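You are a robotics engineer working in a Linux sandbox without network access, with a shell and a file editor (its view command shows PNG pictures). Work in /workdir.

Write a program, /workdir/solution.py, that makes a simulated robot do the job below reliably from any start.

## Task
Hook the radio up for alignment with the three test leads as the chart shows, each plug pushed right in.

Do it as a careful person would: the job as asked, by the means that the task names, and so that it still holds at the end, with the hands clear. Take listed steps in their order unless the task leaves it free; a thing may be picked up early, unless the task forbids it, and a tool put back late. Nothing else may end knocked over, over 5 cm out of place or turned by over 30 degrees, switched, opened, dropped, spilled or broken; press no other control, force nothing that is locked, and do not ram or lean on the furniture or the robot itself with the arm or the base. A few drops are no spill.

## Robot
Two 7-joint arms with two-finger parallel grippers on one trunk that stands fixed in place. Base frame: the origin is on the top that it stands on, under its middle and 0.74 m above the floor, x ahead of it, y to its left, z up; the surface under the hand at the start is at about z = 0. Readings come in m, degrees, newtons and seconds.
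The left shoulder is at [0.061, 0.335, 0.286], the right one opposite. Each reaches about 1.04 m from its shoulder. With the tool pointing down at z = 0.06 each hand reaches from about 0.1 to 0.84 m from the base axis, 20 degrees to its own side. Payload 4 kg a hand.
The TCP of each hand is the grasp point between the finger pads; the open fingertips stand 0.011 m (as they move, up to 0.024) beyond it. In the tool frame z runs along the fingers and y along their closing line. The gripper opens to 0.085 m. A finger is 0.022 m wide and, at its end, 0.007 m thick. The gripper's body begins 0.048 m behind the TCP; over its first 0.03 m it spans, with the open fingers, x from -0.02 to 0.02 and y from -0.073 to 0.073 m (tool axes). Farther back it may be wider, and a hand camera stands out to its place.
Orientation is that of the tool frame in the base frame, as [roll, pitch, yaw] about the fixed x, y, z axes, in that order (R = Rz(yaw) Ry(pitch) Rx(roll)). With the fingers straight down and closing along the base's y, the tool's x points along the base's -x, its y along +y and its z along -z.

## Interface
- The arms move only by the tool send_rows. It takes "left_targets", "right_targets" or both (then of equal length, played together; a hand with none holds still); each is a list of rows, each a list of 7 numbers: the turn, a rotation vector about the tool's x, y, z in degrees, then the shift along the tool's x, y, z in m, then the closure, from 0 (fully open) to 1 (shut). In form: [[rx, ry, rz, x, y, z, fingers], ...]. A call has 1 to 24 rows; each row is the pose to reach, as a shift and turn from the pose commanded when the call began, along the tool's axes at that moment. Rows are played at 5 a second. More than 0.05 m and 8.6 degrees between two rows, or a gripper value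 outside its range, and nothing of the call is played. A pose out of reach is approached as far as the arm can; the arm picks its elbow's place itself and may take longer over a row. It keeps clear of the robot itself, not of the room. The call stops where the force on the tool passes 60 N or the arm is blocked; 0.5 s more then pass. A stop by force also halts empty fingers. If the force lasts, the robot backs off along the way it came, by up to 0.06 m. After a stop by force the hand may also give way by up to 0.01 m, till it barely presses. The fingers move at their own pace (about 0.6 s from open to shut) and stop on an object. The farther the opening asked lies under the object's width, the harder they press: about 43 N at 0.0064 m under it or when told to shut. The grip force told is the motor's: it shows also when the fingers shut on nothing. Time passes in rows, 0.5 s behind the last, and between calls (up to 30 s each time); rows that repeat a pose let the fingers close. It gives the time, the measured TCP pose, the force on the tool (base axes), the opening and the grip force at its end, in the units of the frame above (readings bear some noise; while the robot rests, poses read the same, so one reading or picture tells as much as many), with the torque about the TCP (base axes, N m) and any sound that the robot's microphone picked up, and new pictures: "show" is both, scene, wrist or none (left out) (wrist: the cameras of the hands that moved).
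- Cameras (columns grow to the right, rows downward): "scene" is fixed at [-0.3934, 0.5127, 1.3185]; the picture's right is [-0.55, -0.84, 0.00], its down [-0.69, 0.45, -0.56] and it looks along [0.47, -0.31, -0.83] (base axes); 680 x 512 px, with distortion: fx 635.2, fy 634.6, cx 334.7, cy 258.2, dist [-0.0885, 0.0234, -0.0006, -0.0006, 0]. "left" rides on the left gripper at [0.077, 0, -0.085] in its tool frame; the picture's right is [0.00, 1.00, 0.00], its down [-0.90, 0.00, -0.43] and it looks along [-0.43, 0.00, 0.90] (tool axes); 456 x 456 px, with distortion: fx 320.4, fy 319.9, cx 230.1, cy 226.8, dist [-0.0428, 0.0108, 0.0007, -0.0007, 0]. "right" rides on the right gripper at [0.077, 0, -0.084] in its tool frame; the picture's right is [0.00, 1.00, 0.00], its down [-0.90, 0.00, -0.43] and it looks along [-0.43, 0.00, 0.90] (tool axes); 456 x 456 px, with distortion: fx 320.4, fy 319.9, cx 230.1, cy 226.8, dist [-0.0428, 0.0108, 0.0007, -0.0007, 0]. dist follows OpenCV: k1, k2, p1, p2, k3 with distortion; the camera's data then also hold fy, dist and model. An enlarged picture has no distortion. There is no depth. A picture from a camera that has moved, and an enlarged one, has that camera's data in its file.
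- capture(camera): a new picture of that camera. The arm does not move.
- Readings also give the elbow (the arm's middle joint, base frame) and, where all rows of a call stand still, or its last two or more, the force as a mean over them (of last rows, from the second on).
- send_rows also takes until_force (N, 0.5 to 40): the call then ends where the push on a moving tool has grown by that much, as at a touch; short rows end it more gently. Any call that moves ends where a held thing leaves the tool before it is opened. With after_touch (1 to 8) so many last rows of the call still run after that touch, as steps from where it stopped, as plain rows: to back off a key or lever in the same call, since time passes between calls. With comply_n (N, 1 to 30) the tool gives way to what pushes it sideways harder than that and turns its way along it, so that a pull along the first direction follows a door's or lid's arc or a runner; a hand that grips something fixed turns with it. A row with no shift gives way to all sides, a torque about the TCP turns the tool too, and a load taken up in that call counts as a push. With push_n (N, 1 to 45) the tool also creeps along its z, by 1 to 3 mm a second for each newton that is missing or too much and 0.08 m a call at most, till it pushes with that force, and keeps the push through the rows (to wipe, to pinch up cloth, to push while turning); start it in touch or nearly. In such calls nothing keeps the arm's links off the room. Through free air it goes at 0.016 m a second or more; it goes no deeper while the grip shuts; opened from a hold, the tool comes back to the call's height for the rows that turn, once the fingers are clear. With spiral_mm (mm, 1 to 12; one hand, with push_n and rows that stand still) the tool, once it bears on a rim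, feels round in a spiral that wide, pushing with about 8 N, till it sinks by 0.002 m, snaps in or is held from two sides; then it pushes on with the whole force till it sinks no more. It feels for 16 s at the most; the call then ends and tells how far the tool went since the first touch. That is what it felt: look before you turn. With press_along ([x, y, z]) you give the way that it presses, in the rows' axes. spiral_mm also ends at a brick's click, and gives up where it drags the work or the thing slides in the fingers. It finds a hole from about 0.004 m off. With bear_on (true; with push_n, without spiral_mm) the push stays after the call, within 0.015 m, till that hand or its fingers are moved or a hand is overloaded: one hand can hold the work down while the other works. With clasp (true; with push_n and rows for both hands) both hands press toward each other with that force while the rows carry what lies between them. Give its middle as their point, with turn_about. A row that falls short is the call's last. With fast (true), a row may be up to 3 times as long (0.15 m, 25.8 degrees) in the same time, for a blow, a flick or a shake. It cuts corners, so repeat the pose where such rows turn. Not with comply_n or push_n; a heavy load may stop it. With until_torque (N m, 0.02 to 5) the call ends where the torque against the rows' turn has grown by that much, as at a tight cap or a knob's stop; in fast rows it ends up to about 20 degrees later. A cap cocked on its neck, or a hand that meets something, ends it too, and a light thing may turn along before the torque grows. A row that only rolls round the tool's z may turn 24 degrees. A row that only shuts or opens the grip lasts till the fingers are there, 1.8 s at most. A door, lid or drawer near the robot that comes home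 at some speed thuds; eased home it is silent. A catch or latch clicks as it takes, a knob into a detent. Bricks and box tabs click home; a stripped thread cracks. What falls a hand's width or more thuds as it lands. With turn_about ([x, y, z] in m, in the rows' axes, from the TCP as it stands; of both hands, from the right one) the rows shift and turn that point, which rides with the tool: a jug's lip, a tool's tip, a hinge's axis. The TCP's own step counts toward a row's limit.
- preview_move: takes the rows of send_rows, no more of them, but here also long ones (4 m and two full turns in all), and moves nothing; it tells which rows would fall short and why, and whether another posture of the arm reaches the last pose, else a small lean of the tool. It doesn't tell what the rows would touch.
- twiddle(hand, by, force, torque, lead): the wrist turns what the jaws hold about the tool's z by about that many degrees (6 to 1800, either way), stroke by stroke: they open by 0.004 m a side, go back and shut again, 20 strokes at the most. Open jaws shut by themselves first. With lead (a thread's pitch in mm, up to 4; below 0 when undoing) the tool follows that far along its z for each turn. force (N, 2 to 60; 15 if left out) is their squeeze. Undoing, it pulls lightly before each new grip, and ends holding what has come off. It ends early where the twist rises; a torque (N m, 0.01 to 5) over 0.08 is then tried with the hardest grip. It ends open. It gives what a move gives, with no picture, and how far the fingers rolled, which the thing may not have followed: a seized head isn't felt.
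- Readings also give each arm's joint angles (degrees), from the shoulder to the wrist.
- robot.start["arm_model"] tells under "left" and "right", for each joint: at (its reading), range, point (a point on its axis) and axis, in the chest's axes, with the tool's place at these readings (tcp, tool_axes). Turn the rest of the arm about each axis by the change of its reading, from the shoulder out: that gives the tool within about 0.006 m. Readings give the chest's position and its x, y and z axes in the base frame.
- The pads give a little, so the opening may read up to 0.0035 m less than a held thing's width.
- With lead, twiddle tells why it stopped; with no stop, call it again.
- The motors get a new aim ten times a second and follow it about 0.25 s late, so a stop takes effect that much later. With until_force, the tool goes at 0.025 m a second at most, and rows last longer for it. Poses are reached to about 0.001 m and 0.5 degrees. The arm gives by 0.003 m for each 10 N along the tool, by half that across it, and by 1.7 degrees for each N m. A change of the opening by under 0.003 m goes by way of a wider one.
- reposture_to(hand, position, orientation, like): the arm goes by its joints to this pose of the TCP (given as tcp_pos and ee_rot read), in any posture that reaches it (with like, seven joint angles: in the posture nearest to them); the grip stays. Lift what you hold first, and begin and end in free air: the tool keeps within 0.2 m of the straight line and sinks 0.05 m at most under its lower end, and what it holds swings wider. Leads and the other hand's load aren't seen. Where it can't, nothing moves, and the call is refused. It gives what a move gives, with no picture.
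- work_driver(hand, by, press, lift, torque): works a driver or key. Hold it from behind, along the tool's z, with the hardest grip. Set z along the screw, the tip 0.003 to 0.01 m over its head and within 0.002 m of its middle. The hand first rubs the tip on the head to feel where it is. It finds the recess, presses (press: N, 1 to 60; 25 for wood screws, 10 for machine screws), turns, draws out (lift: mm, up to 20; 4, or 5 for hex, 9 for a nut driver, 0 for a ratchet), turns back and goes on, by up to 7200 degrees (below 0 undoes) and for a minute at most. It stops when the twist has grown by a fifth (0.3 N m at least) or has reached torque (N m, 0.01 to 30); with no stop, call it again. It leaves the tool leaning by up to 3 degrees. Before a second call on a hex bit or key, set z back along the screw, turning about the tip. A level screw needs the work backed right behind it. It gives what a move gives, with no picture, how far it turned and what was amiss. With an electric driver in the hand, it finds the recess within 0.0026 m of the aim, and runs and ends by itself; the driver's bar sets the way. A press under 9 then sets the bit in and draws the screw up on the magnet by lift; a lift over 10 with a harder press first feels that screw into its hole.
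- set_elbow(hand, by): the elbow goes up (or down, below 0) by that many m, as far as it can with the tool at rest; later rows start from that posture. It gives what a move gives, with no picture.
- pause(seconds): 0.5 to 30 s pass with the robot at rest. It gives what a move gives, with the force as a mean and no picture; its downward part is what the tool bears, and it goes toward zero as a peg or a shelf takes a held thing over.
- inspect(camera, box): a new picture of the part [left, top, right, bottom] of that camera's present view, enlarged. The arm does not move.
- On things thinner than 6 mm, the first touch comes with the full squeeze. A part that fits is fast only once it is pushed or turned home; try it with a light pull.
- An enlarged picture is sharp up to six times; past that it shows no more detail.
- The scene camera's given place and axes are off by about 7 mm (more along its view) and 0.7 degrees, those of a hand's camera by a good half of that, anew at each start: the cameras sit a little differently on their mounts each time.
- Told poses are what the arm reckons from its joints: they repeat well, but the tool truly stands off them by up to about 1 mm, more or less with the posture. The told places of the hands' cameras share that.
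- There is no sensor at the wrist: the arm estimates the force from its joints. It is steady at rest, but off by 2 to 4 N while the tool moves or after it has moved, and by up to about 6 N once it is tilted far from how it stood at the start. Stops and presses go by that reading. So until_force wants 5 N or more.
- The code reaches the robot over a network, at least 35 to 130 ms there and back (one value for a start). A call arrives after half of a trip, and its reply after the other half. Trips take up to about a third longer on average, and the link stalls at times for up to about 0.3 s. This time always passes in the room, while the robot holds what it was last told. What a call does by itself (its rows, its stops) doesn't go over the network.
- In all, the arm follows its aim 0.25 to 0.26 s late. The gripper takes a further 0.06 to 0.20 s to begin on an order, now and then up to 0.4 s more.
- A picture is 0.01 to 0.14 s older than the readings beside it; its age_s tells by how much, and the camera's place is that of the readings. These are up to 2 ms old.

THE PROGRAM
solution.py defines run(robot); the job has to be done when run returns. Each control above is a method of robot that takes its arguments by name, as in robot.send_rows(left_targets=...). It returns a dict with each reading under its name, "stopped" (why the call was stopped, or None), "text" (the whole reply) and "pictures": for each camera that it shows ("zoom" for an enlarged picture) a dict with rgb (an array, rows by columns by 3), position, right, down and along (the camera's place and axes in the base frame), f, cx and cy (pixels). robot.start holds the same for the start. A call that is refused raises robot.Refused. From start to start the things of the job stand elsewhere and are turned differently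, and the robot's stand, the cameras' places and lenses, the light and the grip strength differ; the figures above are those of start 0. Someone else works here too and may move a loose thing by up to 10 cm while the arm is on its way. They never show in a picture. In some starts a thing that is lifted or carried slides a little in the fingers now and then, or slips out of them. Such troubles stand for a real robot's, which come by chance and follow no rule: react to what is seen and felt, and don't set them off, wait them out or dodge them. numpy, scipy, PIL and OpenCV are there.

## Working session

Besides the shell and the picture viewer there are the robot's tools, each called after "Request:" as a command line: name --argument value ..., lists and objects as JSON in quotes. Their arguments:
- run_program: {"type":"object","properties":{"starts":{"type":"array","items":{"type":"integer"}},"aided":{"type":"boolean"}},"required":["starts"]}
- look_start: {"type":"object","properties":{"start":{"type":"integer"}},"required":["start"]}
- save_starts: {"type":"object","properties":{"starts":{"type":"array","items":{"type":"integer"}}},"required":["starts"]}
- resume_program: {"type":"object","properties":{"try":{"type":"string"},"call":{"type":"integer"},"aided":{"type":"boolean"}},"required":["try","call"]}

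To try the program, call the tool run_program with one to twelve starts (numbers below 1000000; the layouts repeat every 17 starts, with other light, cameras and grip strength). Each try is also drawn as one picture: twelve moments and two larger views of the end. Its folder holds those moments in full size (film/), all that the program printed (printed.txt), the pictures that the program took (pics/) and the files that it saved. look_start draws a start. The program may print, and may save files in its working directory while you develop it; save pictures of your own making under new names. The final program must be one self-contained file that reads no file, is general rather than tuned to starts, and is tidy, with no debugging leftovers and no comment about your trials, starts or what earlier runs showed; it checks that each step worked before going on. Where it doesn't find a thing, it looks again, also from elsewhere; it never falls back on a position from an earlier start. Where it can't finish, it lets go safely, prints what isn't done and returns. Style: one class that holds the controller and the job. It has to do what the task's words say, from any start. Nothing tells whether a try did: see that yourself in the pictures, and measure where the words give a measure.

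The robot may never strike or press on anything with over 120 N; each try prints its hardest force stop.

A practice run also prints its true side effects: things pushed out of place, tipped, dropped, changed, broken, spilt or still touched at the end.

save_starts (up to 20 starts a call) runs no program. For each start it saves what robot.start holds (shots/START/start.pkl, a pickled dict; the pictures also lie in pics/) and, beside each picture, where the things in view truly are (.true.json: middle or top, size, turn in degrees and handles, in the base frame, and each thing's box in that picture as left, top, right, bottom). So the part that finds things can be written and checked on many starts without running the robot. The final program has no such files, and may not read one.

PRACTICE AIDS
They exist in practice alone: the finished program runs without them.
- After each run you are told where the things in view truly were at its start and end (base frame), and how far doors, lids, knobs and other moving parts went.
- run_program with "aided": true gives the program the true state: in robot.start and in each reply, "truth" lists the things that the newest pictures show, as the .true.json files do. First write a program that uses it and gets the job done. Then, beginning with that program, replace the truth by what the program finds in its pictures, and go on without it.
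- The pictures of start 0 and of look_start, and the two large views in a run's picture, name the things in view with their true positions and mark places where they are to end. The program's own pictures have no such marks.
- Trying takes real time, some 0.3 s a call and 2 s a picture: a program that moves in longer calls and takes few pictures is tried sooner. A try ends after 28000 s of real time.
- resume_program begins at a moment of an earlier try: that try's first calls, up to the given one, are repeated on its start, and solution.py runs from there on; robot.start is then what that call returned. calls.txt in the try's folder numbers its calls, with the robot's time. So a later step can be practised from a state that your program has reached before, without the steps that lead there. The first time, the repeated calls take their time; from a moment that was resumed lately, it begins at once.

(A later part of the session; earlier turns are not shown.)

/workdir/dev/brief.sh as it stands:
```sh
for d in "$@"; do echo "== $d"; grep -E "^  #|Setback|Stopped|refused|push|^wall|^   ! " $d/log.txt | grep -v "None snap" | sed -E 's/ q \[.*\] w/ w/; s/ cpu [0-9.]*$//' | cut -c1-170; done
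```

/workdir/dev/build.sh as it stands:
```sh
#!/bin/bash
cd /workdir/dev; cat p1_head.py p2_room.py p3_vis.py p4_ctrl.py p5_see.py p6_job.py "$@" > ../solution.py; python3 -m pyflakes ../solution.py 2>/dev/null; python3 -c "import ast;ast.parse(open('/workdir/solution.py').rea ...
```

```bash
cd /workdir/dev; cat p4_ctrl.py p5_see.py
```

```text
class HookUp:
    """The controller and the job."""

    def __init__(self, robot):
        self.robot = robot
        self.state = dict(robot.start)
        self.rng = np.random.default_rng(1)
        self.arms = {hand: read_arm(robot.start, hand) for hand in HANDS}
        self.opening = {hand: FULL_OPENING for hand in HANDS}
        self.held = {hand: None for hand in HANDS}
        self.mounts = {}
        for hand in HANDS:
            tcp, axes = self.pose(hand)
            picture = robot.start["pictures"][hand]
            self.mounts[hand] = axes.T @ (picture["position"] - tcp), axes.T @ picture_axes(picture)
        self.board = None
        self.chart = None
        self.places = {}
        self.seated = set()
        self.colour = None
        self.last_seen = {}

    # ------------------------------------------------------------ readings

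    def pose(self, hand):
        axes = Rotation.from_euler("xyz", self.state[f"{hand}_ee_rot"], degrees=True).as_matrix()
        return np.array(self.state[f"{hand}_tcp_pos"], float), axes

    def joints(self, hand):
        return np.array(self.state[f"{hand}_joint angles"], float)

    def force(self, hand):
        return np.array(self.state[f"{hand}_ft_force"], float)

    def width(self, hand):
        return self.state[f"{hand}_width"]

    def held_plug(self, hand):
        """The plug in that hand, in the base frame."""
        return carried(self.held[hand], *self.pose(hand))

    def note_held(self, hand, plug):
        """Notes how a plug, given in the base frame, sits in that hand."""
        tcp, axes = self.pose(hand)
        self.held[hand] = carried(plug, -axes.T @ tcp, axes.T)

    def socket(self, name):
        instrument, offset = SOCKETS[name]
        return placed(self.places[instrument], np.array([SOCKET_ROW, offset, PANEL_HEIGHT]))

    # ------------------------------------------------------------ the room

    def obstacles(self):
        """Boxes for bench, walls, shelf, mast and the things of the job; generous ones for what is not found yet."""
        middle, doubt = (0.0, 0.14) if self.board is None else (self.board[1], 0.0)
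        boxes = [box([-1, -2, -1], [2, 2, 0]), box([0.70, -2, -1], [2, 2, 2]), box([0.44, -2, 0.69], [1, 2, 1.3]),
                 box([-2, -2, -1], [2, middle + doubt - 0.635, 2]), box([0, middle + 0.68, 0], [1, 2, 0.05]),
                 box([-0.3, -0.05, 0], [0.06, 0.05, 0.2]), box([-0.4, -0.1, 0.2], [0.0, 0.1, 1.0])]
        if self.board is None:
            boxes.append(box([0.12, -0.5, 0], [0.34, 0.5, 0.09]))
        else:
            boxes.append(box([-0.085, -0.35, 0], [0.085, 0.35, 0.012], *place_frame(self.board)))
        for name, place in self.places.items():
            half = INSTRUMENTS[name][1] / 2
            boxes.append(box([-PANEL_DEPTH / 2, -half, 0], [PANEL_DEPTH / 2, half, PANEL_HEIGHT], *place_frame(place)))
            if name != "speaker":
                boxes.append(box([0.01, 0.008 - half, 0], [0.038, 0.046 - half, 0.081], *place_frame(place)))
        if self.chart is None:
            boxes.append(box([0, -0.5, 0], [0.1, 0.5, CHART_LENGTH], *chart_frame(np.array([0.32, 0, 0]))))
        else:
            half = CHART_WIDTH / 2 + 0.008
            boxes.append(box([-0.008, -half, 0], [0.03, half, CHART_LENGTH + 0.008], *chart_frame(self.chart)))
            boxes.append(box([0.1, -half, 0], [0.2, half, 0.18], *place_frame(self.chart)))
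        for name in self.seated:
            boxes.append(box([-0.009, -0.009, 0], [0.009, 0.009, 0.06], self.socket(name)))
        return boxes

    def arches(self):
        """Boxes round the leads that are in place, which the hands keep out of where they can."""
        ends = [np.array([self.socket(name) for name in pair.values()]) for pair in CHART.values()
                if all(name in self.seated for name in pair.values())]
        return [box(pair.min(0) - [0.015, 0.005, 0], pair.max(0) + [ahead, 0.005, height])
                for pair in ends for ahead, height in ((0.025, 0.14), (0.12, 0.05))]

    def clearance(self, hand, q, alone=False):
        """For each posture the least gap to the room and the robot, and the gap to the leads in place.

        With `alone`, the other arm is taken to have moved out of the way.
        """
        other, parts = OTHER[hand], slice(5 if alone else None)
        tool = tool_balls(self.width(hand))
        if self.held[hand] is not None:
            tip = self.held[hand].centre + self.held[hand].along * (BODY_LENGTH / 2)
            tool = np.vstack([tool, [*tip, 0.0]])
        centres, radii = arm_balls(self.arms[hand], q.reshape(-1, 7), tool)
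        beside, beside_radii = arm_balls(self.arms[other], self.joints(other), tool_balls(self.width(other)))
        gap = np.min([(box_distance(centres[:, 5:], self.obstacles()) - radii[5:]).min(1),
                      ball_gap(centres[:, 5:], radii[5:], beside[0, parts], beside_radii[parts]) - 0.015,
                      ball_gap(centres[:, 16:], radii[16:], centres[:, :9], radii[:9]) - 0.008], 0)
        lead_gap = (box_distance(centres[:, 16:], self.arches()) - radii[16:]).min(1)
        return gap.reshape(q.shape[:-1]), lead_gap.reshape(q.shape[:-1])

    # ------------------------------------------------------------ planning

    def rate(self, hand, q, goals, which, alone=False):
        """Cost of standing at the goals in these postures; infinite where the moves that follow would fail."""
        arm = self.arms[hand]
        track, followed = q[:, None], np.ones(len(q), bool)
        if len(goals[0].then):
            corners = np.array([[goal.position, *goal.then] for goal in goals])[which]
            legs = np.linspace(corners[:, :-1], corners[:, 1:], 4, axis=2)[:, :, 1:].reshape(len(q), -1, 3)
            axes = np.array([goal.axes for goal in goals])[which]
            after, followed = arm_follow(arm, q, legs, np.repeat(axes[:, None], legs.shape[1], 1))
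            track = np.concatenate([track, after], 1)
        gap, lead_gap = self.clearance(hand, track, alone)
        elbow_height, twist = arm_frames(arm, q)[2][:, 3, 2], (q[:, [0, 2, 4]] / [130, 90, 90]) ** 2
        cost = (np.array([goal.cost for goal in goals])[which]
                + np.maximum(25 - joint_room(arm, track).min(1), 0) ** 2 / 200
                + 40 * np.maximum(0.03 - gap[:, 0], 0) + 40 * np.maximum(0.01 - lead_gap.min(1), 0)
                + 4 * np.maximum(0.62 - elbow_height, 0) + (twist + twist ** 2).sum(1)
                + np.array([goal.wound_cost for goal in goals])[which] * (q[:, 6] > WOUND_WRIST))
        return np.where(followed & (gap[:, 0] > 0.001) & (gap.min(1) > -0.001), cost, np.inf)

    def postures(self, hand, goals, alone=False):
        """Postures that serve any of the goals: the joint angles, their goal and their cost."""
        q, which = arm_postures(self.arms[hand], np.array([goal.position for goal in goals]),
                                np.array([goal.axes for goal in goals]), self.joints(hand), self.rng,
                                int(np.clip(600 // len(goals), 6, 80)))
        cost = self.rate(hand, q, goals, which, alone) if len(q) else np.zeros(0)
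        usable = np.isfinite(cost)
        return q[usable], which[usable], cost[usable]

    def plan(self, hand, goals, by_rows, spread):
        """The best of many ways to any of the goals, as its cost, its goal and its postures; None if none is clear.

        Ways run through joint space with one bend. By rows the arm places its elbow itself, so there the postures
        are those that it will take. A hand that holds a plug keeps near the straight line.
        """
        arm, now = self.arms[hand], self.joints(hand)
        q, which, cost = self.postures(hand, goals)
        if not len(q):
            return None
        order = np.argsort(cost + norm(q - now) / 100)
        chosen = np.r_[order[:30], order[(len(order) * self.rng.random(130) ** 3).astype(int)]]
        q, which, cost = q[chosen], which[chosen], cost[chosen]
        scatter = spread * self.rng.random((len(q), 1, 1)) * (np.arange(len(q)) >= 30)[:, None, None]
        share = np.linspace(0, 1, 33)[1:, None]
        bend = 1 - np.abs(2 * share - 1)
        track = now + share * (q - now)[:, None] + bend * scatter * self.rng.normal(0, 25, (len(q), 1, 7))
        followed = joint_room(arm, track).min(1) > min(JOINT_MARGIN, joint_room(arm, now) - 1)
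        positions, axes = arm_frames(arm, track.reshape(-1, 7))[:2]
        positions, axes, kind = positions.reshape(len(q), -1, 3), axes.reshape(len(q), -1, 3, 3), True
        if self.held[hand] is not None:
            here = arm_frames(arm, now)[0]
            straight = here + share * (positions[:, -1:] - here)
            if by_rows:
                positions = straight + bend * scatter * self.rng.normal([0, 0, 0.01], 0.015, (len(q), 1, 3))
            twists_lead = self.anchor(hand) is not None and np.einsum("pkij,pij->pk", axes, axes[:, 0]).min(1) < -0.7
            kind = (norm(positions - straight).max(1) < 0.07) & np.logical_not(twists_lead)
        if by_rows:
            track, followed = arm_follow(arm, now, positions, axes)
        track, which, cost = track[followed & kind], which[followed & kind], cost[followed & kind]
        if not len(track):
            return None
        if by_rows:
            cost = self.rate(hand, track[:, -1], goals, which)
        gap, lead_gap = self.clearance(hand, track)
        least = np.minimum(0, self.clearance(hand, now[None])[0] - 0.002 + 0.1 * np.maximum(share[:, 0] - 0.1, 0))
        cost = (cost + norm(np.diff(track, axis=1)).sum(1) / 100 + 60 * np.maximum(0.03 - gap, 0).mean(1)
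                + 100 * np.maximum(0.02 - lead_gap, 0).mean(1))
        cost[(gap < least).any(1)] = np.inf
        best = np.argmin(cost)
        if np.isinf(cost[best]):
            return None
        return cost[best], goals[which[best]], np.vstack([now, track[best]])

    # ------------------------------------------------------------ moving

    def send(self, hand, shifts, twists=None, **options):
        """Plays shifts and turns (rotation vectors), given in the base axes from the present pose."""
        axes = self.pose(hand)[1]
        shifts = np.atleast_2d(shifts)
        twists = np.zeros_like(shifts) if twists is None else twists
        closure = np.full((len(shifts), 1), 1 - self.opening[hand] / FULL_OPENING)
        rows = np.hstack([np.degrees(twists @ axes), shifts @ axes, closure])
        try:
            reply = self.robot.send_rows(**{f"{hand}_targets": rows.tolist()}, **options)
        except self.robot.Refused as refusal:
            raise Shortfall(f"a move of the {hand} hand was refused ({refusal})") from refusal
        self.state.update(reply)
        return reply

    def follow(self, hand, positions, axes, pace=0.03):
        """Moves the tool along a path of poses, easing in and out, by `pace` a row at most."""
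        turns = Rotation.from_matrix(axes)
        rows = np.maximum(norm(np.diff(positions, axis=0)) / pace,
                          np.degrees((turns[1:] * turns[:-1].inv()).magnitude()) / 7.0)
        clock = np.r_[0, np.cumsum(1.5 * rows + 1e-6)]
        calls = int(np.ceil(clock[-1] / 24))
        count = max(2, int(np.ceil(clock[-1] / calls)))
        share = np.arange(1, count + 1) / count
        for call in range(calls):
            times = np.minimum((call + share ** 2 * (3 - 2 * share)) * clock[-1] / calls, clock[-1])
            tcp, now = self.pose(hand)
            shifts = np.column_stack([np.interp(times, clock, column) for column in np.transpose(positions)]) - tcp
            twists = (Slerp(clock, turns)(times) * Rotation.from_matrix(now.T)).as_rotvec()
            stopped = self.send(hand, shifts, twists)["stopped"]
            made = self.pose(hand)[0] - tcp
            if stopped and "left the tool" not in stopped:
                back = shifts[:np.argmin(norm(shifts - made))][:-4:-1] - made
                self.send(hand, back if len(back) else -made)
            if stopped:
                raise Setback(stopped)
            if norm(made - shifts[-1]) > 0.008:
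                raise Shortfall(f"the {hand} hand fell short")

    def slide(self, hand, position, axes=None, pace=0.02):
        """Moves the tool in a straight line."""
        tcp, now = self.pose(hand)
        self.follow(hand, np.array([tcp, position]), np.array([now, now if axes is None else axes]), pace)

    def feel(self, hand, position):
        """Moves the tool slowly in a straight line that ends at a touch. Returns how far it stayed from the place."""
        way = position - self.pose(hand)[0]
        count = int(np.clip(norm(way) / 0.004, 2, 24))
        self.send(hand, np.outer(np.arange(1, count + 1) / count, way), until_force=12)
        return norm(position - self.pose(hand)[0])

    def swing(self, hand, track):
        """Moves the hand by its joints along a planned way. Tells whether the robot took it."""
        middle = track[len(track) // 2]
        direct = norm(middle - (track[0] + track[-1]) / 2) < 1
        for q in track[-1:] if direct else (middle, track[-1]):
            position, axes = arm_frames(self.arms[hand], q)[:2]
            orientation = Rotation.from_matrix(axes[0]).as_euler("xyz", degrees=True)
            try:
                self.state.update(self.robot.reposture_to(hand=hand, position=position[0].tolist(),
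                                                          orientation=orientation.tolist(), like=q.tolist()))
            except self.robot.Refused:
                return False
            if self.state["stopped"]:
                raise Setback(f"the {hand} arm was stopped ({self.state['stopped']})")
        return True

    def travel(self, hand, goals, what):
        """Brings the hand to the best of the goals that it can get to, and returns that goal."""
        gain, pace = (0.7, 0.045) if self.held[hand] is None else (2.5, 0.022)
        for spread in (0.6, 1.2, 2.0, 3.0, 3.0) if goals else ():
            rows = self.plan(hand, goals, True, spread)
            joints = self.plan(hand, goals, False, spread)
            if joints and (not rows or joints[0] < rows[0] - gain) and self.swing(hand, joints[2]):
                return joints[1]
            if rows and norm(rows[2][0] - self.joints(hand)) < 1:
                with suppress(Shortfall):
                    self.follow(hand, *arm_frames(self.arms[hand], rows[2])[:2], pace)
                    return rows[1]
        raise Setback(f"the {hand} hand finds no way to {what}")

    def set_opening(self, hand, opening):
        if opening != self.opening[hand]:
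            self.opening[hand] = opening
            self.send(hand, np.zeros((2, 3)))
        if opening > 0:
            self.held[hand] = None

    def wait(self, seconds):
        self.state.update(self.robot.pause(seconds=seconds))

    def view_goal(self, hand, target, axes, distance, cost=0.0, aside=0.0):
        """The goal with these tool axes from which the camera sees the target clear of the fingers."""
        place, camera = self.mounts[hand]
        return Goal(target - axes @ (place + distance * camera @ unit([aside, -0.25, 1])), axes, cost)

    def park(self, hand):
        """Takes an empty hand out of the way, to its own side."""
        tcp = self.pose(hand)[0]
        if SIDE[hand] * tcp[1] > 0.29 and tcp[2] > 0.3:
            return
        self.travel(hand, [Goal(np.array([x, SIDE[hand] * y, 0.34]), slanted_axes(-UP, heading(way), 0), 5 * (0.45 - y))
                           for x, y, way in product((0.3, 0.4), (0.3, 0.37, 0.45), range(0, 360, 45))], "its rest")

    # ------------------------------------------------------------ looking

    def look(self, hand, target=None, span=0.11):
        """A view from the hand's camera: all that it sees, or enlarged to about `span` round the target."""
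        tcp, axes = self.pose(hand)
        place, camera = self.mounts[hand]
        lens = self.robot.start["pictures"][hand]
        view = View(None, tcp + axes @ place, axes @ camera, lens["f"], np.array([lens["cx"], lens["cy"]]))
        size = side = len(lens["rgb"])
        left = top = 0
        if target is not None:
            side = int(np.clip(span * scale_at(view, target), size / 6, size))
            left, top = np.clip(project(view, target) - side / 2, 0, size - side).astype(int).tolist()
        picture = self.robot.inspect(camera=hand, box=[left, top, left + side, top + side])["pictures"]["zoom"]
        return View(np.float32(picture["rgb"]), view.position, picture_axes(picture), picture["f"],
                    np.array([picture["cx"], picture["cy"]]))

    def survey(self):
        """Finds how each camera truly sits on its hand, then the row of instruments and the chart."""
        row = [patch for name, (shift, _, _) in INSTRUMENTS.items() for patch in panel_patches(name, shift)]
        views, checked = [], set()
        for x, y, way in ((0.24, 0.18, 180), (0.28, 0.3, 150), (0.18, 0.22, 100), (0.3, 0.18, 180)):
            for hand in HANDS:
                target = np.array([x, SIDE[hand] * y, PANEL_HEIGHT])
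                self.travel(hand, [self.view_goal(hand, target, slanted_axes(-UP, heading(SIDE[hand] * (way - less)), lean),
                                                  0.42, less / 20) for less, lean in product((0, 15, 30), (5, 15))],
                            "look over the bench")
                view, (place, camera) = self.look(hand), self.mounts[hand]
                error = see_fingers(view, *self.pose(hand))
                if error is not None:
                    checked.add(hand)
                    self.mounts[hand] = place - error, camera
                    views.append(view._replace(position=view.position - self.pose(hand)[1] @ error))
            if len(checked) < len(HANDS):
                continue
            board, match = locate(views, row, np.array([0.27, 0, 0]), (0.135, 0.27, 15))
            if match < 0.6:
                continue
            self.board = board
            self.places = {name: np.r_[placed(board, shift * LEFT)[:2], board[2]]
                           for name, (shift, _, _) in INSTRUMENTS.items()}
            chart, match = locate(views, chart_patches(), np.r_[placed(board, 0.16 * AHEAD)[:2], board[2]],
                                  (0.09, 0.3, 21), CHART_LEAN)
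            if match > 0.55:
                self.chart = chart
                return
        if self.board is None:
            raise Setback("the instruments are not found")

    def follow_instrument(self, hand, name):
        """Checks that the instrument of that socket still stands where it did, and notes its new place if not."""
        instrument = SOCKETS[name][0]
        views, patches, place = [self.look(hand)], panel_patches(instrument), self.places[instrument]
        if locate(views, patches, place, (0, 0, 0))[1] < 0.4:
            place, match = locate(views, patches, place, (0.12, 0.12, 30))
            if match > 0.7:
                self.places[instrument] = place

    def rest_place(self, start, line):
        """Where the middle of a plug that comes along a line meets the bench or what stands on it."""
        points = start + np.outer(np.arange(0.05, 1.2, 0.0005), line)
        return points[np.argmax(box_distance(points, self.obstacles()) < BODY_WIDTH / 2 + 0.00025)]

    def resting_plug(self, view, line):
        """The loose plug on that line of sight, whether it lies flat or askew; None if there is none."""
        spot = self.rest_place(view.position, line)
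        plug, fit = see_plug(view, self.colour, [plug_at(spot, heading(way)) for way in range(0, 360, 10)], LYING_DOUBT)
        if fit < 0.65:
            guesses = [plug_at(spot + depth * line, heading(way) * np.cos(dip) - UP * np.sin(dip)) for depth, dip, way
                       in product((-0.03, 0.01), (-0.4, 0.0, 0.4, 0.8, 1.25), range(0, 360, 15))]
            askew, better = see_plug(view, self.colour, guesses, FREE_DOUBT)
            if better - 0.1 > fit and box_distance(askew.centre, self.obstacles()) > 0.002:
                plug, fit = askew, better - 0.1
        seated = any(norm(plug.centre - self.socket(name)) < 0.025 and plug.along[2] < -0.8 for name in self.seated)
        return plug if fit > 0.45 and not seated else None

    def search(self):
        """Looks over the bench from one place after another, and yields the loose plugs of the lead seen from each."""
        spots = [placed(self.board, np.array([x, side * y, 0.0])) for x, y in ((0.03, 0.48), (-0.05, 0.2), (0.2, 0.45))
                 for side in ((1, -1) if self.socket(CHART[self.colour]["left"])[1] > self.board[1] else (-1, 1))]
        spots.append(placed(self.board, -0.08 * AHEAD))
        if self.colour in self.last_seen:
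            spots.insert(0, self.last_seen[self.colour] * [1, 1, 0])
        for spot in spots:
            hand = "left" if spot[1] > 0 else "right"
            self.park(OTHER[hand])
            self.set_opening(hand, FULL_OPENING)
            self.travel(hand, [self.view_goal(hand, spot, slanted_axes(-UP, heading(way), lean), 0.45,
                                              abs(lean + 15) / 10 + 3 * abs(aside) + self.rng.random() / 2, aside)
                               for way, lean, aside in product(range(0, 360, 30), (-15, 0, 15), (-0.25, 0, 0.25))],
                        f"look for the {self.colour} lead")
            view, plugs = self.look(hand), []
            for pixel in blobs(view, self.colour, 0.42)[:6]:
                line = sight_line(view, pixel)
                plug = self.resting_plug(self.look(hand, self.rest_place(view.position, line)), line)
                if plug is not None and all(norm(plug.centre - known.centre) > 0.01 for known in plugs):
                    plugs.append(plug)
                if len(plugs) == len(self.empty_sockets()):
                    break
            if plugs:
                self.last_seen[self.colour] = plugs[0].centre
                yield plugs

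    def lines_near(self, view, target):
        """Lines of sight to the patches of the lead's colour that are most marked and nearest to the target."""
        distance = (target - view.position) @ view.axes[:, 2]
        lines = [sight_line(view, pixel) for pixel in blobs(view, self.colour, distance)]
        costs = [0.015 * rank + norm(np.cross(line, target - view.position)) for rank, line in enumerate(lines)]
        return [lines[k] for k in np.argsort(costs)[:3]]

    def look_again(self, hand, plug):
        """The resting plug as the hand sees it from close by."""
        view = self.look(hand, plug.centre)
        for line in self.lines_near(view, plug.centre):
            plug = self.resting_plug(view, line)
            if plug is not None:
                return plug
        raise Setback(f"the {self.colour} plug is not where it was")

    def upright_plug(self, view, target):
        """The plug that points down near the target; None if there is none."""
        distances = norm(target - view.position) * np.linspace(0.8, 1.25, 7)
        for line in self.lines_near(view, target):
            guesses = [plug_at(view.position + far * line, -UP, roll) for far, roll in product(distances, (0, 15, 30))]
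            plug, fit = see_plug(view, self.colour, guesses, FREE_DOUBT)
            if fit > 0.35:
                return plug
        return None

    def hanging_plug(self, hand, target, span, sway):
        """The plug that hangs near the target, once it moves by less than `sway` from one look to the next."""
        track, misses = [], 0
        for pause in (0, 0.5, 0, 1.9) * 8:
            view = self.look(hand, target, span)
            plug = self.upright_plug(view, target)
            if plug is None:
                misses += 1
                if misses > 2:
                    raise Setback(f"no {self.colour} plug is seen hanging")
            else:
                track = [*track[-2:], plug.centre]
                target = np.mean(track, 0)
                if len(track) == 3 and (np.ptp(track @ view.axes, axis=0) < sway * np.array([1, 1, 3])).all():
                    return plug._replace(centre=target)
            if pause:
                self.wait(pause)
        raise Setback(f"the hanging {self.colour} plug does not come to rest")

    def sight_plug(self, hand, name):
        """Notes how the plug sits in the hand. Returns the socket's mouth as that hand sees it, or None."""
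        plug = self.held_plug(hand)
        target = (plug.centre + self.socket(name)) / 2 + 0.01 * UP
        own = self.look(hand, target)
        plug, fit = see_gripped(own, self.colour, plug)
        mouth = see_socket(own, self.socket(name), 0.012)
        if fit < 0.3 or mouth is None:
            return None
        plug, mouth = see_over_socket(own, self.look(OTHER[hand], target), self.colour, plug, mouth)
        self.note_held(hand, plug)
        return mouth
```

```bash
cd /workdir/dev; cat p6_job.py; cat debug.py
```

```text
    # ------------------------------------------------------------ taking a lead

    def empty_sockets(self):
        """The sockets that still wait for a plug of the lead, by the side that they are on."""
        return {side: name for side, name in CHART[self.colour].items() if name not in self.seated}

    def anchor(self, hand):
        """Where the other end of the lead is held or plugged in; None if it is loose."""
        if self.held[OTHER[hand]] is not None:
            return self.held_plug(OTHER[hand]).centre
        for name in CHART[self.colour].values():
            if name in self.seated:
                return self.socket(name) + UP * BODY_LENGTH / 2
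        return None

    def has_body(self, hand):
        return 0.0105 < self.width(hand) < 0.0165

    def grips_well(self, hand):
        """Looks how the plug sits in the fingers now, and tells whether it can be pushed in like that."""
        if not self.has_body(hand):
            return False
        plug = self.held_plug(hand)
        plug, fit = see_gripped(self.look(hand, plug.centre, 0.09), self.colour, plug)
        if fit < 0.3:
            return False
        self.note_held(hand, plug)
        grip = self.held[hand]
        return 12 < grip_slant(grip) < 52 and (grip.centre - grip_place(grip_slant(grip), 0)) @ grip.top > 0.001

    def close_on(self, hand, plug):
        """Shuts the fingers on the plug and checks by their opening that they have its body."""
        self.set_opening(hand, 0.0)
        if not self.has_body(hand):
            self.let_go(hand)
            raise Setback(f"the {hand} hand missed the {self.colour} plug")
        tcp, axes = self.pose(hand)
        along = unit(plug.along @ axes * [1, 0, 1])
        self.held[hand] = Plug((plug.centre - tcp) @ axes * [1, 0, 1], np.cross(LEFT, along), LEFT, along)

    def let_go(self, hand):
        """Opens the fingers and draws the hand back."""
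        self.set_opening(hand, PLUG_OPENING)
        tcp, axes = self.pose(hand)
        self.slide(hand, tcp - 0.06 * axes[:, 2])

    def grasp_goals(self, plug, slants):
        """Goals just over a resting plug, from which the fingertips come down to a grip with these slants."""
        goals = []
        floor = plug.centre[2] - box_distance(plug.centre, self.obstacles())
        lying = abs(plug.along[2]) < 0.35
        top = plug_at(plug.centre, plug.along).top
        rolls, skews = ((0,), (0, -12, 12)) if lying else (range(-180, 180, 30), (0,))
        for slant, roll, skew in product(slants, rolls, skews):
            along = turn(UP * np.radians(skew)) @ plug.along
            axes = slanted_axes(along, turn(along * np.radians(roll)) @ top, slant)
            grip = plug.centre - axes @ grip_place(slant, 0.0062)
            lowest = grip[2] + axes[2, 2] * FINGERTIP - abs(axes[2, 0]) * 0.011
            if lying:
                grip[2] += np.clip(floor + 0.0008 - lowest, -0.003, 0.0)
            back = unit(UP - axes[:, 2])
            cost = abs(slant - 35) / 10 + abs(skew) / 6 + abs(roll) / 90 * (1 - abs(plug.along[2]))
            goals.append(Goal(grip + 0.05 * back, axes, cost, (grip, grip + 0.05 * back + 0.03 * UP), 1.5))
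        return goals

    def choose_plug(self):
        """The hand, the plug and the slants for the best grip on a loose plug of the lead."""
        for plugs in self.search():
            middle = np.mean([plug.centre for plug in plugs], 0)
            for slants in (SLANTS, SLANTS + STEEP_SLANTS):
                options = []
                for plug, hand in product(plugs, HANDS):
                    if SIDE[hand] * plug.centre[1] > -0.3:
                        self.set_opening(hand, PLUG_OPENING)
                        cost = self.postures(hand, self.grasp_goals(plug, slants))[2].min(initial=np.inf)
                        cost -= 5 * SIDE[hand] * np.clip(plug.centre[1], -0.2, 0.2)
                        # The bend that a lead has from lying decides which way its slack tends to fall in the end.
                        falls_ahead = SIDE[hand] * np.cross(plug.along, middle - plug.centre)[2] > 0
                        options.append((cost - 3 * falls_ahead, hand, plug))
                cost, hand, plug = min(options, key=lambda option: option[0])
                if np.isfinite(cost):
                    return hand, plug, slants
        raise Setback(f"no {self.colour} plug is found where a hand can grip it")

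    def pick_up(self):
        """Finds a loose plug of the lead and takes it off whatever it lies on."""
        hand, plug, slants = self.choose_plug()
        self.park(OTHER[hand])
        for _ in range(4):
            goal = self.travel(hand, self.grasp_goals(plug, slants), f"the {self.colour} plug")
            before, plug = plug, self.look_again(hand, plug)
            if norm(plug.centre - before.centre) < 0.008 and plug.along @ before.along > 0.99:
                break
        else:
            raise Setback(f"the {self.colour} plug does not stay in place")
        shift = plug.centre - before.centre
        if self.feel(hand, goal.then[0] + shift) > 0.004:
            self.slide(hand, goal.position)
            raise Setback(f"something is in the way of the grip on the {self.colour} plug")
        self.close_on(hand, plug)
        self.slide(hand, goal.then[1] + shift, pace=0.015)

    def lead_middle(self, colour):
        return np.mean([self.socket(name) for name in CHART[colour].values()], 0)

    def first_hand(self):
        """The hand on whose side the lead's sockets are. It plugs in first, as the other has room to lean back."""
        return "left" if self.lead_middle(self.colour)[1] > 0 else "right"

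    def hang(self, hand):
        """Lifts the held plug until the other one hangs free, and brings that over the instruments."""
        def goals_over(spots, ways, wound_cost):
            return [Goal(np.array([*spot, HANG_HEIGHT]) + 0.04 * heading(SIDE[hand] * way),
                         slanted_axes(-UP, heading(SIDE[hand] * way), lean),
                         cost + abs(lean - 20) / 40 + abs(way - 105) / 100, (), wound_cost)
                    for (spot, cost), way, lean in product(spots, ways, (5, 20, 35))]

        self.park(OTHER[hand])
        here = self.held_plug(hand).centre
        spots = [(spot, 15 * norm(spot - here[:2])) for spot in grid((0.2, 0.26, 0.32), here[1] + around(0.1, 0.05))]
        if here[2] < HANG_HEIGHT - 0.1:
            self.travel(hand, goals_over(spots, range(30, 300, 40), 1.0), "lift the lead")
        if self.joints(hand)[6] > WOUND_WRIST:
            self.travel(hand, goals_over(spots, range(0, 130, 30), 20.0), "unwind its wrist")
        spots, target = [], self.socket(CHART[self.colour][OTHER[hand]])[1]
        for x, y in product((0.22, 0.26, 0.3), around(0.1, 0.05)):
            room = box_distance(np.array([x, target + y, HANG_HEIGHT - HANG_DROP]), self.arches())
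            spots.append(((x, target + y), 12 * abs(y) + 10 * abs(x - 0.26) + 60 * max(0.08 - room, 0)))
        self.travel(hand, goals_over(spots, range(45, 130, 15), 20.0), "offer the lead")

    def hand_over(self, giver):
        """Lets the other hand take the plug that hangs from the giver's."""
        hand = OTHER[giver]
        favourite = 45 if hand == self.first_hand() else 80
        self.hang(giver)
        self.set_opening(hand, 0.06)
        tcp, axes = self.pose(giver)
        target = tcp - 0.04 * unit(axes[:, 0] * [1, 1, 0]) - HANG_DROP * UP
        self.travel(hand, [self.view_goal(hand, target, slanted_axes(-UP, heading(SIDE[hand] * way), lean), 0.27,
                                          abs(way - favourite) / 30 + abs(lean - 40) / 20)
                           for way, lean in product(range(-15, 120, 15), (30, 40, 50))], "watch the hanging plug")
        plug, goals = self.hanging_plug(hand, target, 0.24, 0.008), []
        for way in range(-30, 140, 15):
            axes = slanted_axes(plug.along, heading(SIDE[hand] * way), 35)
            grip = plug.centre - axes @ grip_place(35, 0.009)
            goals.append(Goal(grip - 0.05 * axes[:, 2], axes, abs(way - favourite) / 40, (grip,), 20.0))
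        goal = self.travel(hand, goals, "the hanging plug")
        plug = self.hanging_plug(hand, plug.centre, 0.11, 0.002)
        self.slide(hand, plug.centre - goal.axes @ grip_place(35, 0.009), pace=0.012)
        self.close_on(hand, plug)
        self.travel(giver, [Goal(plug.centre + [x, SIDE[giver] * y, z], slanted_axes(-UP, heading(SIDE[giver] * way), 30),
                                 abs(way - 60) / 60 + 10 * (z - y))
                            for x, y, z, way in product((-0.04, 0.02), (0.12, 0.18), (0.08, 0.15), range(15, 120, 15))],
                    "bring its plug down")

    def drape(self, hand, name):
        """Draws the lead out ahead of its seated plug, so that its slack falls away from the robot."""
        anchor, goals = self.anchor(hand), []
        side = np.sign(self.socket(name)[1] - anchor[1])
        for ahead, aside, way, lean in product((0.1, 0.14, 0.18), (0.1, 0.14), range(60, 160, 15), (15, 30)):
            axes = slanted_axes(-UP, heading(SIDE[hand] * way), lean)
            goals.append(Goal(anchor + [ahead, side * aside, 0.1], axes, abs(way - 120) / 50 + 30 * (0.18 - ahead)))
        self.travel(hand, goals, "lay out the slack")

    def lay_down(self, hand):
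        """Puts the held plug down where it can be taken with a good grip again, and lets go."""
        here, anchor, grip = self.held_plug(hand).centre, self.anchor(hand), self.held[hand]
        if anchor is None:
            spots = placed(self.board, grid((-0.03, 0.05), SIDE[hand] * np.array([0.42, 0.5]), [0.0]))
        else:
            spots = anchor + grid((-0.08, 0.025, 0.06), (-0.15, -0.1, -0.05, 0.05, 0.1, 0.15), [0.0])
        rests = [self.rest_place(np.r_[spot[:2], 0.2], -UP) for spot in spots]
        plugs = [plug_at(rest, heading(way)) for rest, way in product(rests, range(90, 271, 45))]
        plugs = [plug for plug in plugs if np.ptp(box_distance(plug.centre + ring(0.02, 8), self.obstacles())) < 0.001]
        _, which, _ = self.postures(hand, [self.grasp_goals(plug._replace(centre=plug.centre + 0.003 * UP), (35,))[0]
                                           for plug in plugs])
        goals = []
        for plug in (plugs[k] for k in set(which)):
            axes = plug_axes(plug) @ plug_axes(grip).T
            down = plug.centre - axes @ grip.centre + 0.008 * UP
            goals.append(Goal(down + 0.04 * UP, axes, 5 * norm(plug.centre - here), (down,)))
        self.feel(hand, self.travel(hand, goals, "lay the plug down").then[0] - 0.007 * UP)
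        self.last_seen[self.colour] = self.pose(hand)[0]
        self.let_go(hand)

    # ------------------------------------------------------------ plugging in

    def socket_goals(self, hand, name, favourite):
        """Goals that hold the plug upright just over the socket, the hand leaning the favourite way if it can."""
        grip, goals = self.held[hand], []
        for way in range(-60, 170, 10):
            axes = slanted_axes(-UP, heading(SIDE[hand] * way), grip_slant(grip))
            home = self.socket(name) + UP * BODY_LENGTH / 2 - axes @ grip.centre
            over = home + UP * (PIN_LENGTH[self.colour] + 0.02)
            home[2] = max(home[2], PANEL_HEIGHT + 0.001 - axes[2] @ [0.011, 0, FINGERTIP])
            cost = abs(way - favourite) / 40 + max(15 - way, 0) / 15
            goals.append(Goal(over, axes, cost, (home, home - 0.06 * axes[:, 2])))
        return goals

    def stand_by(self, hand, name, claimed):
        """Brings the hand to where it sees the socket from the side, clear of a posture that the other arm needs.

        It stays far out to its own side, so that the cable has little slack to catch on the fingers.
        """
        target, arm = self.socket(name) + 0.02 * UP, self.arms[OTHER[hand]]
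        centres, radii = arm_balls(arm, claimed, tool_balls(PLUG_OPENING))
        crosswise, tool, goals = arm_frames(arm, claimed)[1][0, :, 1], tool_balls(self.width(hand)), []
        ends, distances = ([], (0.37, 0.43)) if self.held[hand] is None else ([target, self.anchor(hand)], (0.25, 0.29, 0.33))
        for way, lean, distance, aside in product(range(0, 115, 15), (20, 35, 50), distances, (-0.35, 0, 0.35)):
            goal = self.view_goal(hand, target, slanted_axes(-UP, heading(SIDE[hand] * way), lean), distance, aside=aside)
            room = ball_gap(goal.position + tool[:, :3] @ goal.axes.T, tool[:, 3], centres[0], radii)
            if room > 0.025 and all(norm(goal.position - end) < LEAD_SPAN for end in ends):
                sideways = abs(unit(goal.position + goal.axes @ self.mounts[hand][0] - target) @ crosswise)
                outward = min(SIDE[hand] * (goal.position - target)[1], 0.2)
                goals.append(goal._replace(cost=40 * max(0.05 - room, 0) - 15 * outward - 5 * sideways))
        self.travel(hand, goals, f"watch {name}")

    def withdraw(self, hand):
        """Takes the hand off a seated plug and out to its own side, away from the cable."""
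        self.let_go(hand)
        tcp, axes = self.pose(hand)
        self.travel(hand, [Goal(tcp + [x, SIDE[hand] * y, z], axes, -20 * y)
                           for x, y, z in product((0.0, 0.04, 0.08), (0.04, 0.08, 0.12), (0.08, 0.14))], "withdraw")

    def set_over(self, hand, place):
        """Holds the plug upright with the tip of its pin at that place."""
        for _ in range(4):
            plug, (tcp, axes) = self.held_plug(hand), self.pose(hand)
            tip = plug.centre + (BODY_LENGTH / 2 + PIN_LENGTH[self.colour]) * plug.along
            if norm((tip - place) * [1, 1, 0.4]) < 0.0007 and plug.along[2] < -0.9998:
                break
            righting = turn(np.cross(plug.along, -UP))
            self.slide(hand, place + righting @ (tcp - tip), righting @ axes, 0.006)

    def push_home(self, hand, mouth):
        """Pushes the plug straight down. Tells whether its pin entered, and whether it snapped."""
        start, rest = self.pose(hand)[0], self.force(hand)[2]
        depth = self.held_plug(hand).centre[2] - BODY_LENGTH / 2 - mouth[2]
        gap = depth - PIN_LENGTH[self.colour]
        sent, sunk, snapped = 0.0, 0.0, False
        step = max(gap, -0.002) + 0.005
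        while step > 0.0005 and sent < depth + 0.02:
            count = int(np.ceil(step / 0.0015))
            reply = self.send(hand, -UP * step * np.minimum(np.arange(1, count + 3) / count, 1)[:, None])
            snapped |= "snap" in reply["text"]
            sent += step
            sunk, push = start[2] - self.pose(hand)[0][2], self.force(hand)[2] - rest
            if reply["stopped"] or (sunk < gap + 0.002 and push > 9 and not snapped):
                break
            step = min(0.015, max(depth - sunk - 0.002, 0) + 0.0003 * (24 - push)) if push < 21 else 0
        entered = snapped or sunk > gap + 0.003
        self.send(hand, UP * np.linspace(0, max(sent - sunk, 0) if entered else sent, 5)[1:, None])
        return entered, snapped

    def seat(self, hand, mouth, snapped):
        """Lets go of a plug that has entered and looks whether it is right in; pushes it further if it is not."""
        home = mouth + UP * BODY_LENGTH / 2
        for _ in range(3):
            plug = self.held_plug(hand)
            self.set_opening(hand, PLUG_OPENING)
            guesses = [plug._replace(centre=home + height * UP) for height in (0, 0.02)]
            plug, fit = see_plug(self.look(hand, home, 0.09), self.colour, guesses, (0.001, 0.002, 0.01, 0.03, 0.03, 0.1))
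            if (plug.centre[2] - home[2] < (0.003 if snapped else 0.0012)) if fit > 0.35 else snapped:
                return True
            if fit < 0.35:
                break
            self.slide(hand, plug.centre - self.pose(hand)[1] @ grip_place(35, 0.009) + 0.003 * UP, pace=0.006)
            self.close_on(hand, plug)
            snapped |= self.push_home(hand, mouth)[1]
        return False

    def plug_in(self, hand, name, favourite):
        """Sets the held plug over the socket by sight, pushes it home and lets go."""
        if len(self.empty_sockets()) == 1:
            with suppress(Setback):
                self.drape(hand, name)
        q, _, cost = self.postures(hand, self.socket_goals(hand, name, favourite), alone=True)
        if not len(q):
            raise Setback(f"the {hand} hand cannot reach {name}")
        self.stand_by(OTHER[hand], name, q[np.argmin(cost + norm(q - self.joints(hand)) / 100)])
        self.follow_instrument(OTHER[hand], name)
        self.travel(hand, self.socket_goals(hand, name, favourite), name)
        mouth = self.sight_plug(hand, name)
        for offset in (0, 0, 0.0025, -0.0025, 0.005, -0.005) if mouth is not None else ():
            self.set_over(hand, mouth + 0.007 * UP)
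            seen = self.sight_plug(hand, name)
            mouth = mouth if seen is None else seen
            self.set_over(hand, mouth + 0.005 * UP + offset * self.held_plug(hand).top)
            entered, snapped = self.push_home(hand, mouth)
            if entered:
                if self.seat(hand, mouth, snapped):
                    self.seated.add(name)
                self.withdraw(hand)
                return
        self.slide(hand, self.pose(hand)[0] + 0.08 * UP)
        raise Setback(f"the {self.colour} plug does not go into {name}")

    # ------------------------------------------------------------ the job

    def holders(self):
        """The hands that have hold of the lead. A hand that has lost it is opened."""
        for hand in HANDS:
            if self.held[hand] is not None:
                self.last_seen[self.colour] = self.pose(hand)[0]
                if not self.has_body(hand):
                    self.wait(1)
                if self.width(hand) < 0.0015:
                    self.set_opening(hand, PLUG_OPENING)
        return [hand for hand in HANDS if self.held[hand] is not None]

    def next_step(self, setbacks):
        """Does what the lead needs next, whatever state the steps before have left it in."""
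        holders, empty = self.holders(), self.empty_sockets()
        if not holders:
            return self.pick_up()
        if len(holders) < len(empty):
            return self.hand_over(holders[0])
        for hand in holders:
            if not self.grips_well(hand):
                return self.let_go(hand) if len(holders) == 2 else self.lay_down(hand)
        hand, ways = (self.first_hand(), (50, 20, 80)) if len(holders) == 2 else (holders[0], (110, 80, 40))
        return self.plug_in(hand, empty.get(hand) or empty[OTHER[hand]], ways[setbacks % 3])

    def connect(self, colour):
        """Works on one lead until both its plugs are in; puts it down if that does not come about."""
        self.colour, setbacks = colour, 0
        for _ in range(20):
            if not self.empty_sockets() or setbacks > 6:
                break
            try:
                self.next_step(setbacks)
            except Setback as setback:
                setbacks += 1
                print(f"Setback: {setback}.")
        for hand in self.holders():
            try:
                self.lay_down(hand)
            except Setback:
                self.set_opening(hand, FULL_OPENING)

    def run(self):
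        try:
            self.survey()
            for colour in 2 * sorted(CHART, key=lambda colour: -abs(self.lead_middle(colour)[1])):
                self.connect(colour)
            for hand in HANDS:
                self.park(hand)
        except Setback as setback:
            print(f"Stopped: {setback}.")
        missing = [f"{colour} plug in {name}" for colour, ends in CHART.items() for name in ends.values()
                   if name not in self.seated]
        print("Not done: " + ", ".join(missing) if missing else "All six plugs are in.")


def run(robot):
    HookUp(robot).run()


import builtins, pickle, time
def log(*a):
    with open('log.txt','a') as f: builtins.print(*a,file=f)
def print(*a): log(*a); builtins.print(*a)
np.set_printoptions(suppress=True,precision=3,linewidth=200)
def _wrap(name,show):
    f=globals()[name]
    def g(*a,**k):
        r=f(*a,**k); log('     ',name,show(r,*a)); return r
    globals()[name]=g
_mm=lambda v:(v*1000).round(1)
_wrap('see_fingers',lambda r,*a:r if r is None else _mm(r))
_wrap('locate',lambda r,*a:f'{r[0]} {r[1]:.2f}')
_wrap('see_plug',lambda r,*a:f'{_mm(r[0].centre)} {r[0].along.round(2)} {r[1]:.2f}')
_wrap('see_gripped',lambda r,v,c,p:f'{_mm((r[0].centre-p.centre)@plug_axes(p))} sw {np.degrees(r[0].along@p.top):.1f} {r[1]:.2f}')
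_wrap('see_socket',lambda r,v,m,*a:r if r is None else _mm(r-m))
_wrap('see_over_socket',lambda r,o,s,c,p,m:f'd {_mm((r[0].centre-p.centre)@plug_axes(p))} sw {np.degrees(r[0].along@p.top):.1f} tip {_mm((r[0].centre+r[0].along*(.016+PIN_LENGTH[c])-r[1])@plug_axes(p))}')
LIMIT=700
class Cut(Exception): pass
class Spy:
    def __init__(s,r): s.r=r; s.n=0; s.start=r.start; s.Refused=r.Refused; s.truth=None; s.wall={}
    def __getattr__(s,k):
        def f(**a):
            s.n+=1
            t0=time.time()
            try: rep=getattr(s.r,k)(**a); w=s.wall.setdefault(k,[0,0]); w[0]+=1; w[1]=round(w[1]+time.time()-t0,1)
            except s.Refused as e: log('   ! refused',k,str(e)[:150]); raise
            if k=='inspect': s.truth=rep.get('truth')
            elif 'heard' in rep['text'] or rep['stopped']: log('   !',s.n,rep['time'],rep['stopped'],rep.get('heard'),rep['left_width'],rep['right_width'])
            if k=='send_rows' and ('short' in rep['text'] or 'reach' in rep['text']): log('   ! text',s.n,[l[:200] for l in rep['text'].splitlines() if 'short' in l or 'reach' in l])
            if k=='send_rows' and max(norm(np.array(rep[h+'_ft_force'])) for h in HANDS)>9: log('    F',s.n,rep['left_ft_force'],rep['right_ft_force'])
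            if rep.get('time',0)>LIMIT: raise Cut
            return rep
        return f
class Debug(HookUp):
    def look(s,hand,target=None,span=.11):
        import sys
        v=super().look(hand,target,span); tag=sys._getframe(1).f_code.co_name
        pickle.dump(dict(view=tuple(v._replace(rgb=np.uint8(v.rgb))),truth=s.robot.truth,cam=hand,colour=s.colour,places=s.places,board=s.board,chart=s.chart,mounts=s.mounts,seated=s.seated,opening=s.opening,held={h:None if g is None else tuple(g) for h,g in s.held.items()},target=target,st={k:v for k,v in s.state.items() if k.startswith(('left','right','time'))}),open(f'd{s.robot.n:03d}_{tag}_{hand}.pkl','wb'))
        log('    look',s.robot.n,tag,hand,[(t['centre'],t['tilt']) for t in s.robot.truth or [] if t['name']==f'{s.colour} plug'] if target is not None else '')
        return v
    def travel(s,hand,goals,what):
        t=time.process_time(); n=s.robot.n; g=super().travel(hand,goals,what); A=s.pose(hand)[1]
        log(f"  #{n} {s.state['time']} {hand} {what} {s.pose(hand)[0]} way {SIDE[hand]*np.degrees(np.arctan2(A[1,0],A[0,0])):.0f} q {s.joints(hand).round().astype(int)} w {s.width(hand)} cpu {time.process_time()-t:.1f}"); return g
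    def push_home(s,hand,mouth):
        r=super().push_home(hand,mouth); log('   push',bool(r[0]),r[1],_mm(s.held_plug(hand).centre-mouth)); return r
    def feel(s,hand,p):
        r=super().feel(hand,p); log('   feel',_mm(s.pose(hand)[0]-p),s.force(hand)); return r
    def note_held(s,hand,plug):
        super().note_held(hand,plug); g=s.held[hand]; log('      held',hand,f'slant {grip_slant(g):.1f}',_mm((g.centre-grip_place(grip_slant(g),0))@plug_axes(g)))
    def next_step(s,k):
        log(f' STEP after call {s.robot.n}',s.colour); pickle.dump({k:getattr(s,k) for k in ('opening','mounts','board','chart','places','seated','colour','last_seen')}|{'first':{'arm_model':s.robot.start['arm_model'],'pictures':{h:{**s.robot.start['pictures'][h],'rgb':[0]*456} for h in HANDS}},'held':{h:None if g is None else tuple(g) for h,g in s.held.items()}},open(f's{s.robot.n:03d}.pkl','wb'))
        if k>3: raise Cut
        return super().next_step(k)
def resumed(robot,path):
    import re
    first=pickle.load(open('/workdir/shots/0/start.pkl','rb')); d=pickle.load(open('/workdir/runs/'+path,'rb'))
    spy=Spy(robot); spy.start={**first,**d.pop('first',{}),**{k:v for k,v in robot.start.items() if k!='pictures'}}; spy.n=int(re.findall(r'\d+',path)[-1])
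    s=Debug(spy); s.__dict__.update(d); s.held={h:None if g is None else Plug(*g) for h,g in s.held.items()}
    return s
def run(robot):
    t=time.time(); s=Debug(Spy(robot))
    try: s.run()
    except Cut: print('CUT')
    log('wall',round(time.time()-t),s.robot.wall,'cpu',time.process_time())
```

```bash
cd /workdir/dev; ./build.sh debug.py
```

```text
1470 ../solution.py
```

Request:
run_program --starts '[28]' --aided true

```text
start 28: the program ran to its end; ended at 400 s after 233 calls; force stops 0; side effects: none; picture: runs/018_start28/film.png
truly, at the start (base frame, m): red test lead middle [0.381, 0.43, 0.003]; red plug middle [0.292, 0.502, 0.007], turned -112.0 degrees; red plug middle [0.266, 0.452, 0.007], turned -114.0 degrees; yellow test lead middle [0.385, 0.387, 0.005]; yellow plug middle [0.26, 0.407, 0.007], turned -91.0 degrees; yellow plug middle [0.264, 0.351, 0.007], turned -84.0 degrees; blue test lead middle [0.392, -0.584, 0.003]; hook-up chart middle [0.448, -0.056, 0.133], turned -87.0 degrees; output meter middle [0.231, -0.213, 0.046], turned -91.0 degrees; test board middle [0.232, -0.106, 0.006], turned -91.0 degrees; portable radio middle [0.233, -0.018, 0.046], turned -91.0 degrees; signal generator middle [0.236, 0.162, 0.046], turned -91.0 degrees; test speaker middle [0.229, -0.383, 0.04], turned -91.0 degrees
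truly, at the end (base frame, m): red test lead middle [0.239, 0.075, 0.099]; red plug middle [0.195, 0.124, 0.084], turned 112.0 degrees; red plug middle [0.194, 0.042, 0.084], turned 59.0 degrees; yellow test lead middle [0.242, -0.149, 0.105]; yellow plug middle [0.193, -0.078, 0.074], turned 141.0 degrees; yellow plug middle [0.191, -0.213, 0.074], turned 35.0 degrees; blue test lead middle [0.242, -0.319, 0.102]; blue plug middle [0.191, -0.273, 0.074], turned -178.0 degrees; blue plug middle [0.189, -0.383, 0.074], turned 39.0 degrees; test speaker middle [0.229, -0.384, 0.04], turned -91.0 degrees; output meter middle [0.231, -0.214, 0.046], turned -91.0 degrees; signal generator middle [0.235, 0.161, 0.046], turned -91.0 degrees
All six plugs are in.
```

```bash
cd /workdir; bash dev/brief.sh runs/018_start28
```

```text
== runs/018_start28
  #0 3.6 left look over the bench [0.149 0.18  0.384] way 180 w 0.0853
  #2 7.1 right look over the bench [ 0.205 -0.18   0.395] way 180 w 0.0853
  #4 14.4 left its rest [0.299 0.451 0.339] way -90 w 0.0853
  #5 24.1 right look for the blue lead [ 0.18  -0.589  0.35 ] way -0 w 0.0853
  #11 39.0 right the blue plug [ 0.314 -0.607  0.069] way -173 w 0.0344
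  #18 53.9 right lift the lead [ 0.28  -0.594  0.53 ] way -170 w 0.0136
  #20 59.3 right offer the lead [ 0.24  -0.307  0.53 ] way 120 w 0.0139
  #22 69.9 left watch the hanging plug [ 0.288 -0.18   0.348] way 75 w 0.0605
  #28 73.7 left the hanging plug [ 0.269 -0.225  0.254] way 75 w 0.0605
  #35 86.7 right bring its plug down [ 0.28  -0.443  0.279] way 60 w 0.0139
  #39 89.8 left watch IN [ 0.228 -0.195  0.241] way 44 w 0.0139
  #41 93.5 right IN [ 0.199 -0.394  0.15 ] way 50 w 0.0139
   push True True [ 0.1  0.1 15.3]
  #58 114.8 right withdraw [ 0.22  -0.503  0.229] way 50 w 0.0335
  #60 118.9 left lay out the slack [ 0.369 -0.243  0.183] way 105 w 0.0139
  #61 121.8 right watch OUT [ 0.3   -0.427  0.303] way 15 w 0.0335
  #63 126.1 left OUT [ 0.19  -0.261  0.15 ] way 90 w 0.0139
   push True True [ 0.5 -0.2 15.6]
  #85 154.0 left withdraw [ 0.19  -0.109  0.292] way 91 w 0.0335
  #87 159.6 left look for the yellow lead [0.272 0.294 0.348] way 90 w 0.0853
  #92 167.7 left the yellow plug [0.308 0.402 0.068] way 179 w 0.0344
  #97 182.4 left lift the lead [0.285 0.424 0.53 ] way 150 w 0.0139
  #99 192.7 left offer the lead [ 0.299 -0.172  0.529] way 90 w 0.0139
  #102 197.4 right watch the hanging plug [ 0.348 -0.3    0.346] way 60 w 0.0608
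  #107 201.4 right the hanging plug [ 0.323 -0.244  0.249] way 45 w 0.0608
  #114 211.9 left bring its plug down [ 0.318 -0.043  0.276] way 60 w 0.0139
  #117 214.9 left watch 15 OHM [ 0.231 -0.025  0.241] way 45 w 0.0139
  #119 219.0 right 15 OHM [ 0.201 -0.214  0.15 ] way 10 w 0.0139
   push True True [ 0.5 -0.  15.4]
  #134 238.8 right withdraw [ 0.271 -0.342  0.232] way 10 w 0.0335
  #136 243.0 left lay out the slack [ 0.371 -0.072  0.183] way 105 w 0.0139
  #137 246.1 right watch SPEAKER [ 0.247 -0.302  0.257] way 45 w 0.0335
  #139 250.1 left SPEAKER [ 0.204 -0.064  0.152] way 50 w 0.0139
   push True True [ 0.4  0.3 16. ]
  #154 270.1 left withdraw [0.306 0.08  0.23 ] way 50 w 0.0335
  #155 273.3 right its rest [ 0.3  -0.45  0.34] way 45 w 0.0335
  #157 278.1 left look for the red lead [0.201 0.332 0.346] way 30 w 0.0853
  #162 289.7 left the red plug [0.325 0.485 0.068] way 158 w 0.0344
  #168 304.7 left lift the lead [0.281 0.486 0.531] way -170 w 0.0139
  #170 312.2 left offer the lead [0.251 0.082 0.53 ] way 105 w 0.0139
  #173 317.7 right watch the hanging plug [ 0.287 -0.054  0.345] way 75 w 0.0608
  #178 321.7 right the hanging plug [ 0.272 -0.006  0.244] way 76 w 0.0608
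  #185 332.0 left bring its plug down [0.282 0.211 0.268] way 60 w 0.0139
  #188 335.9 right watch RF OUT [ 0.283 -0.05   0.24 ] way 30 w 0.0139
  #190 339.9 left RF OUT [0.211 0.13  0.129] way 20 w 0.0139
   push True True [-0.1  0.  15.9]
  #209 360.9 left withdraw [0.243 0.261 0.229] way 20 w 0.0335
  #211 366.5 right lay out the slack [ 0.376 -0.015  0.183] way 120 w 0.0136
  #212 369.1 left watch AERIAL [0.25  0.262 0.259] way 45 w 0.0335
  #214 374.8 right AERIAL [0.206 0.038 0.128] way 30 w 0.0139
   push True True [ 0.   0.  15.6]
  #230 393.1 right withdraw [ 0.272 -0.102  0.229] way 30 w 0.0335
  #231 396.3 left its rest [0.299 0.451 0.341] way 45 w 0.0335
  #232 400.4 right its rest [ 0.301 -0.45   0.341] way 90 w 0.0335
wall 687 {'send_rows': [150, 572.3], 'inspect': [77, 67.5], 'pause': [6, 6.6]}
```

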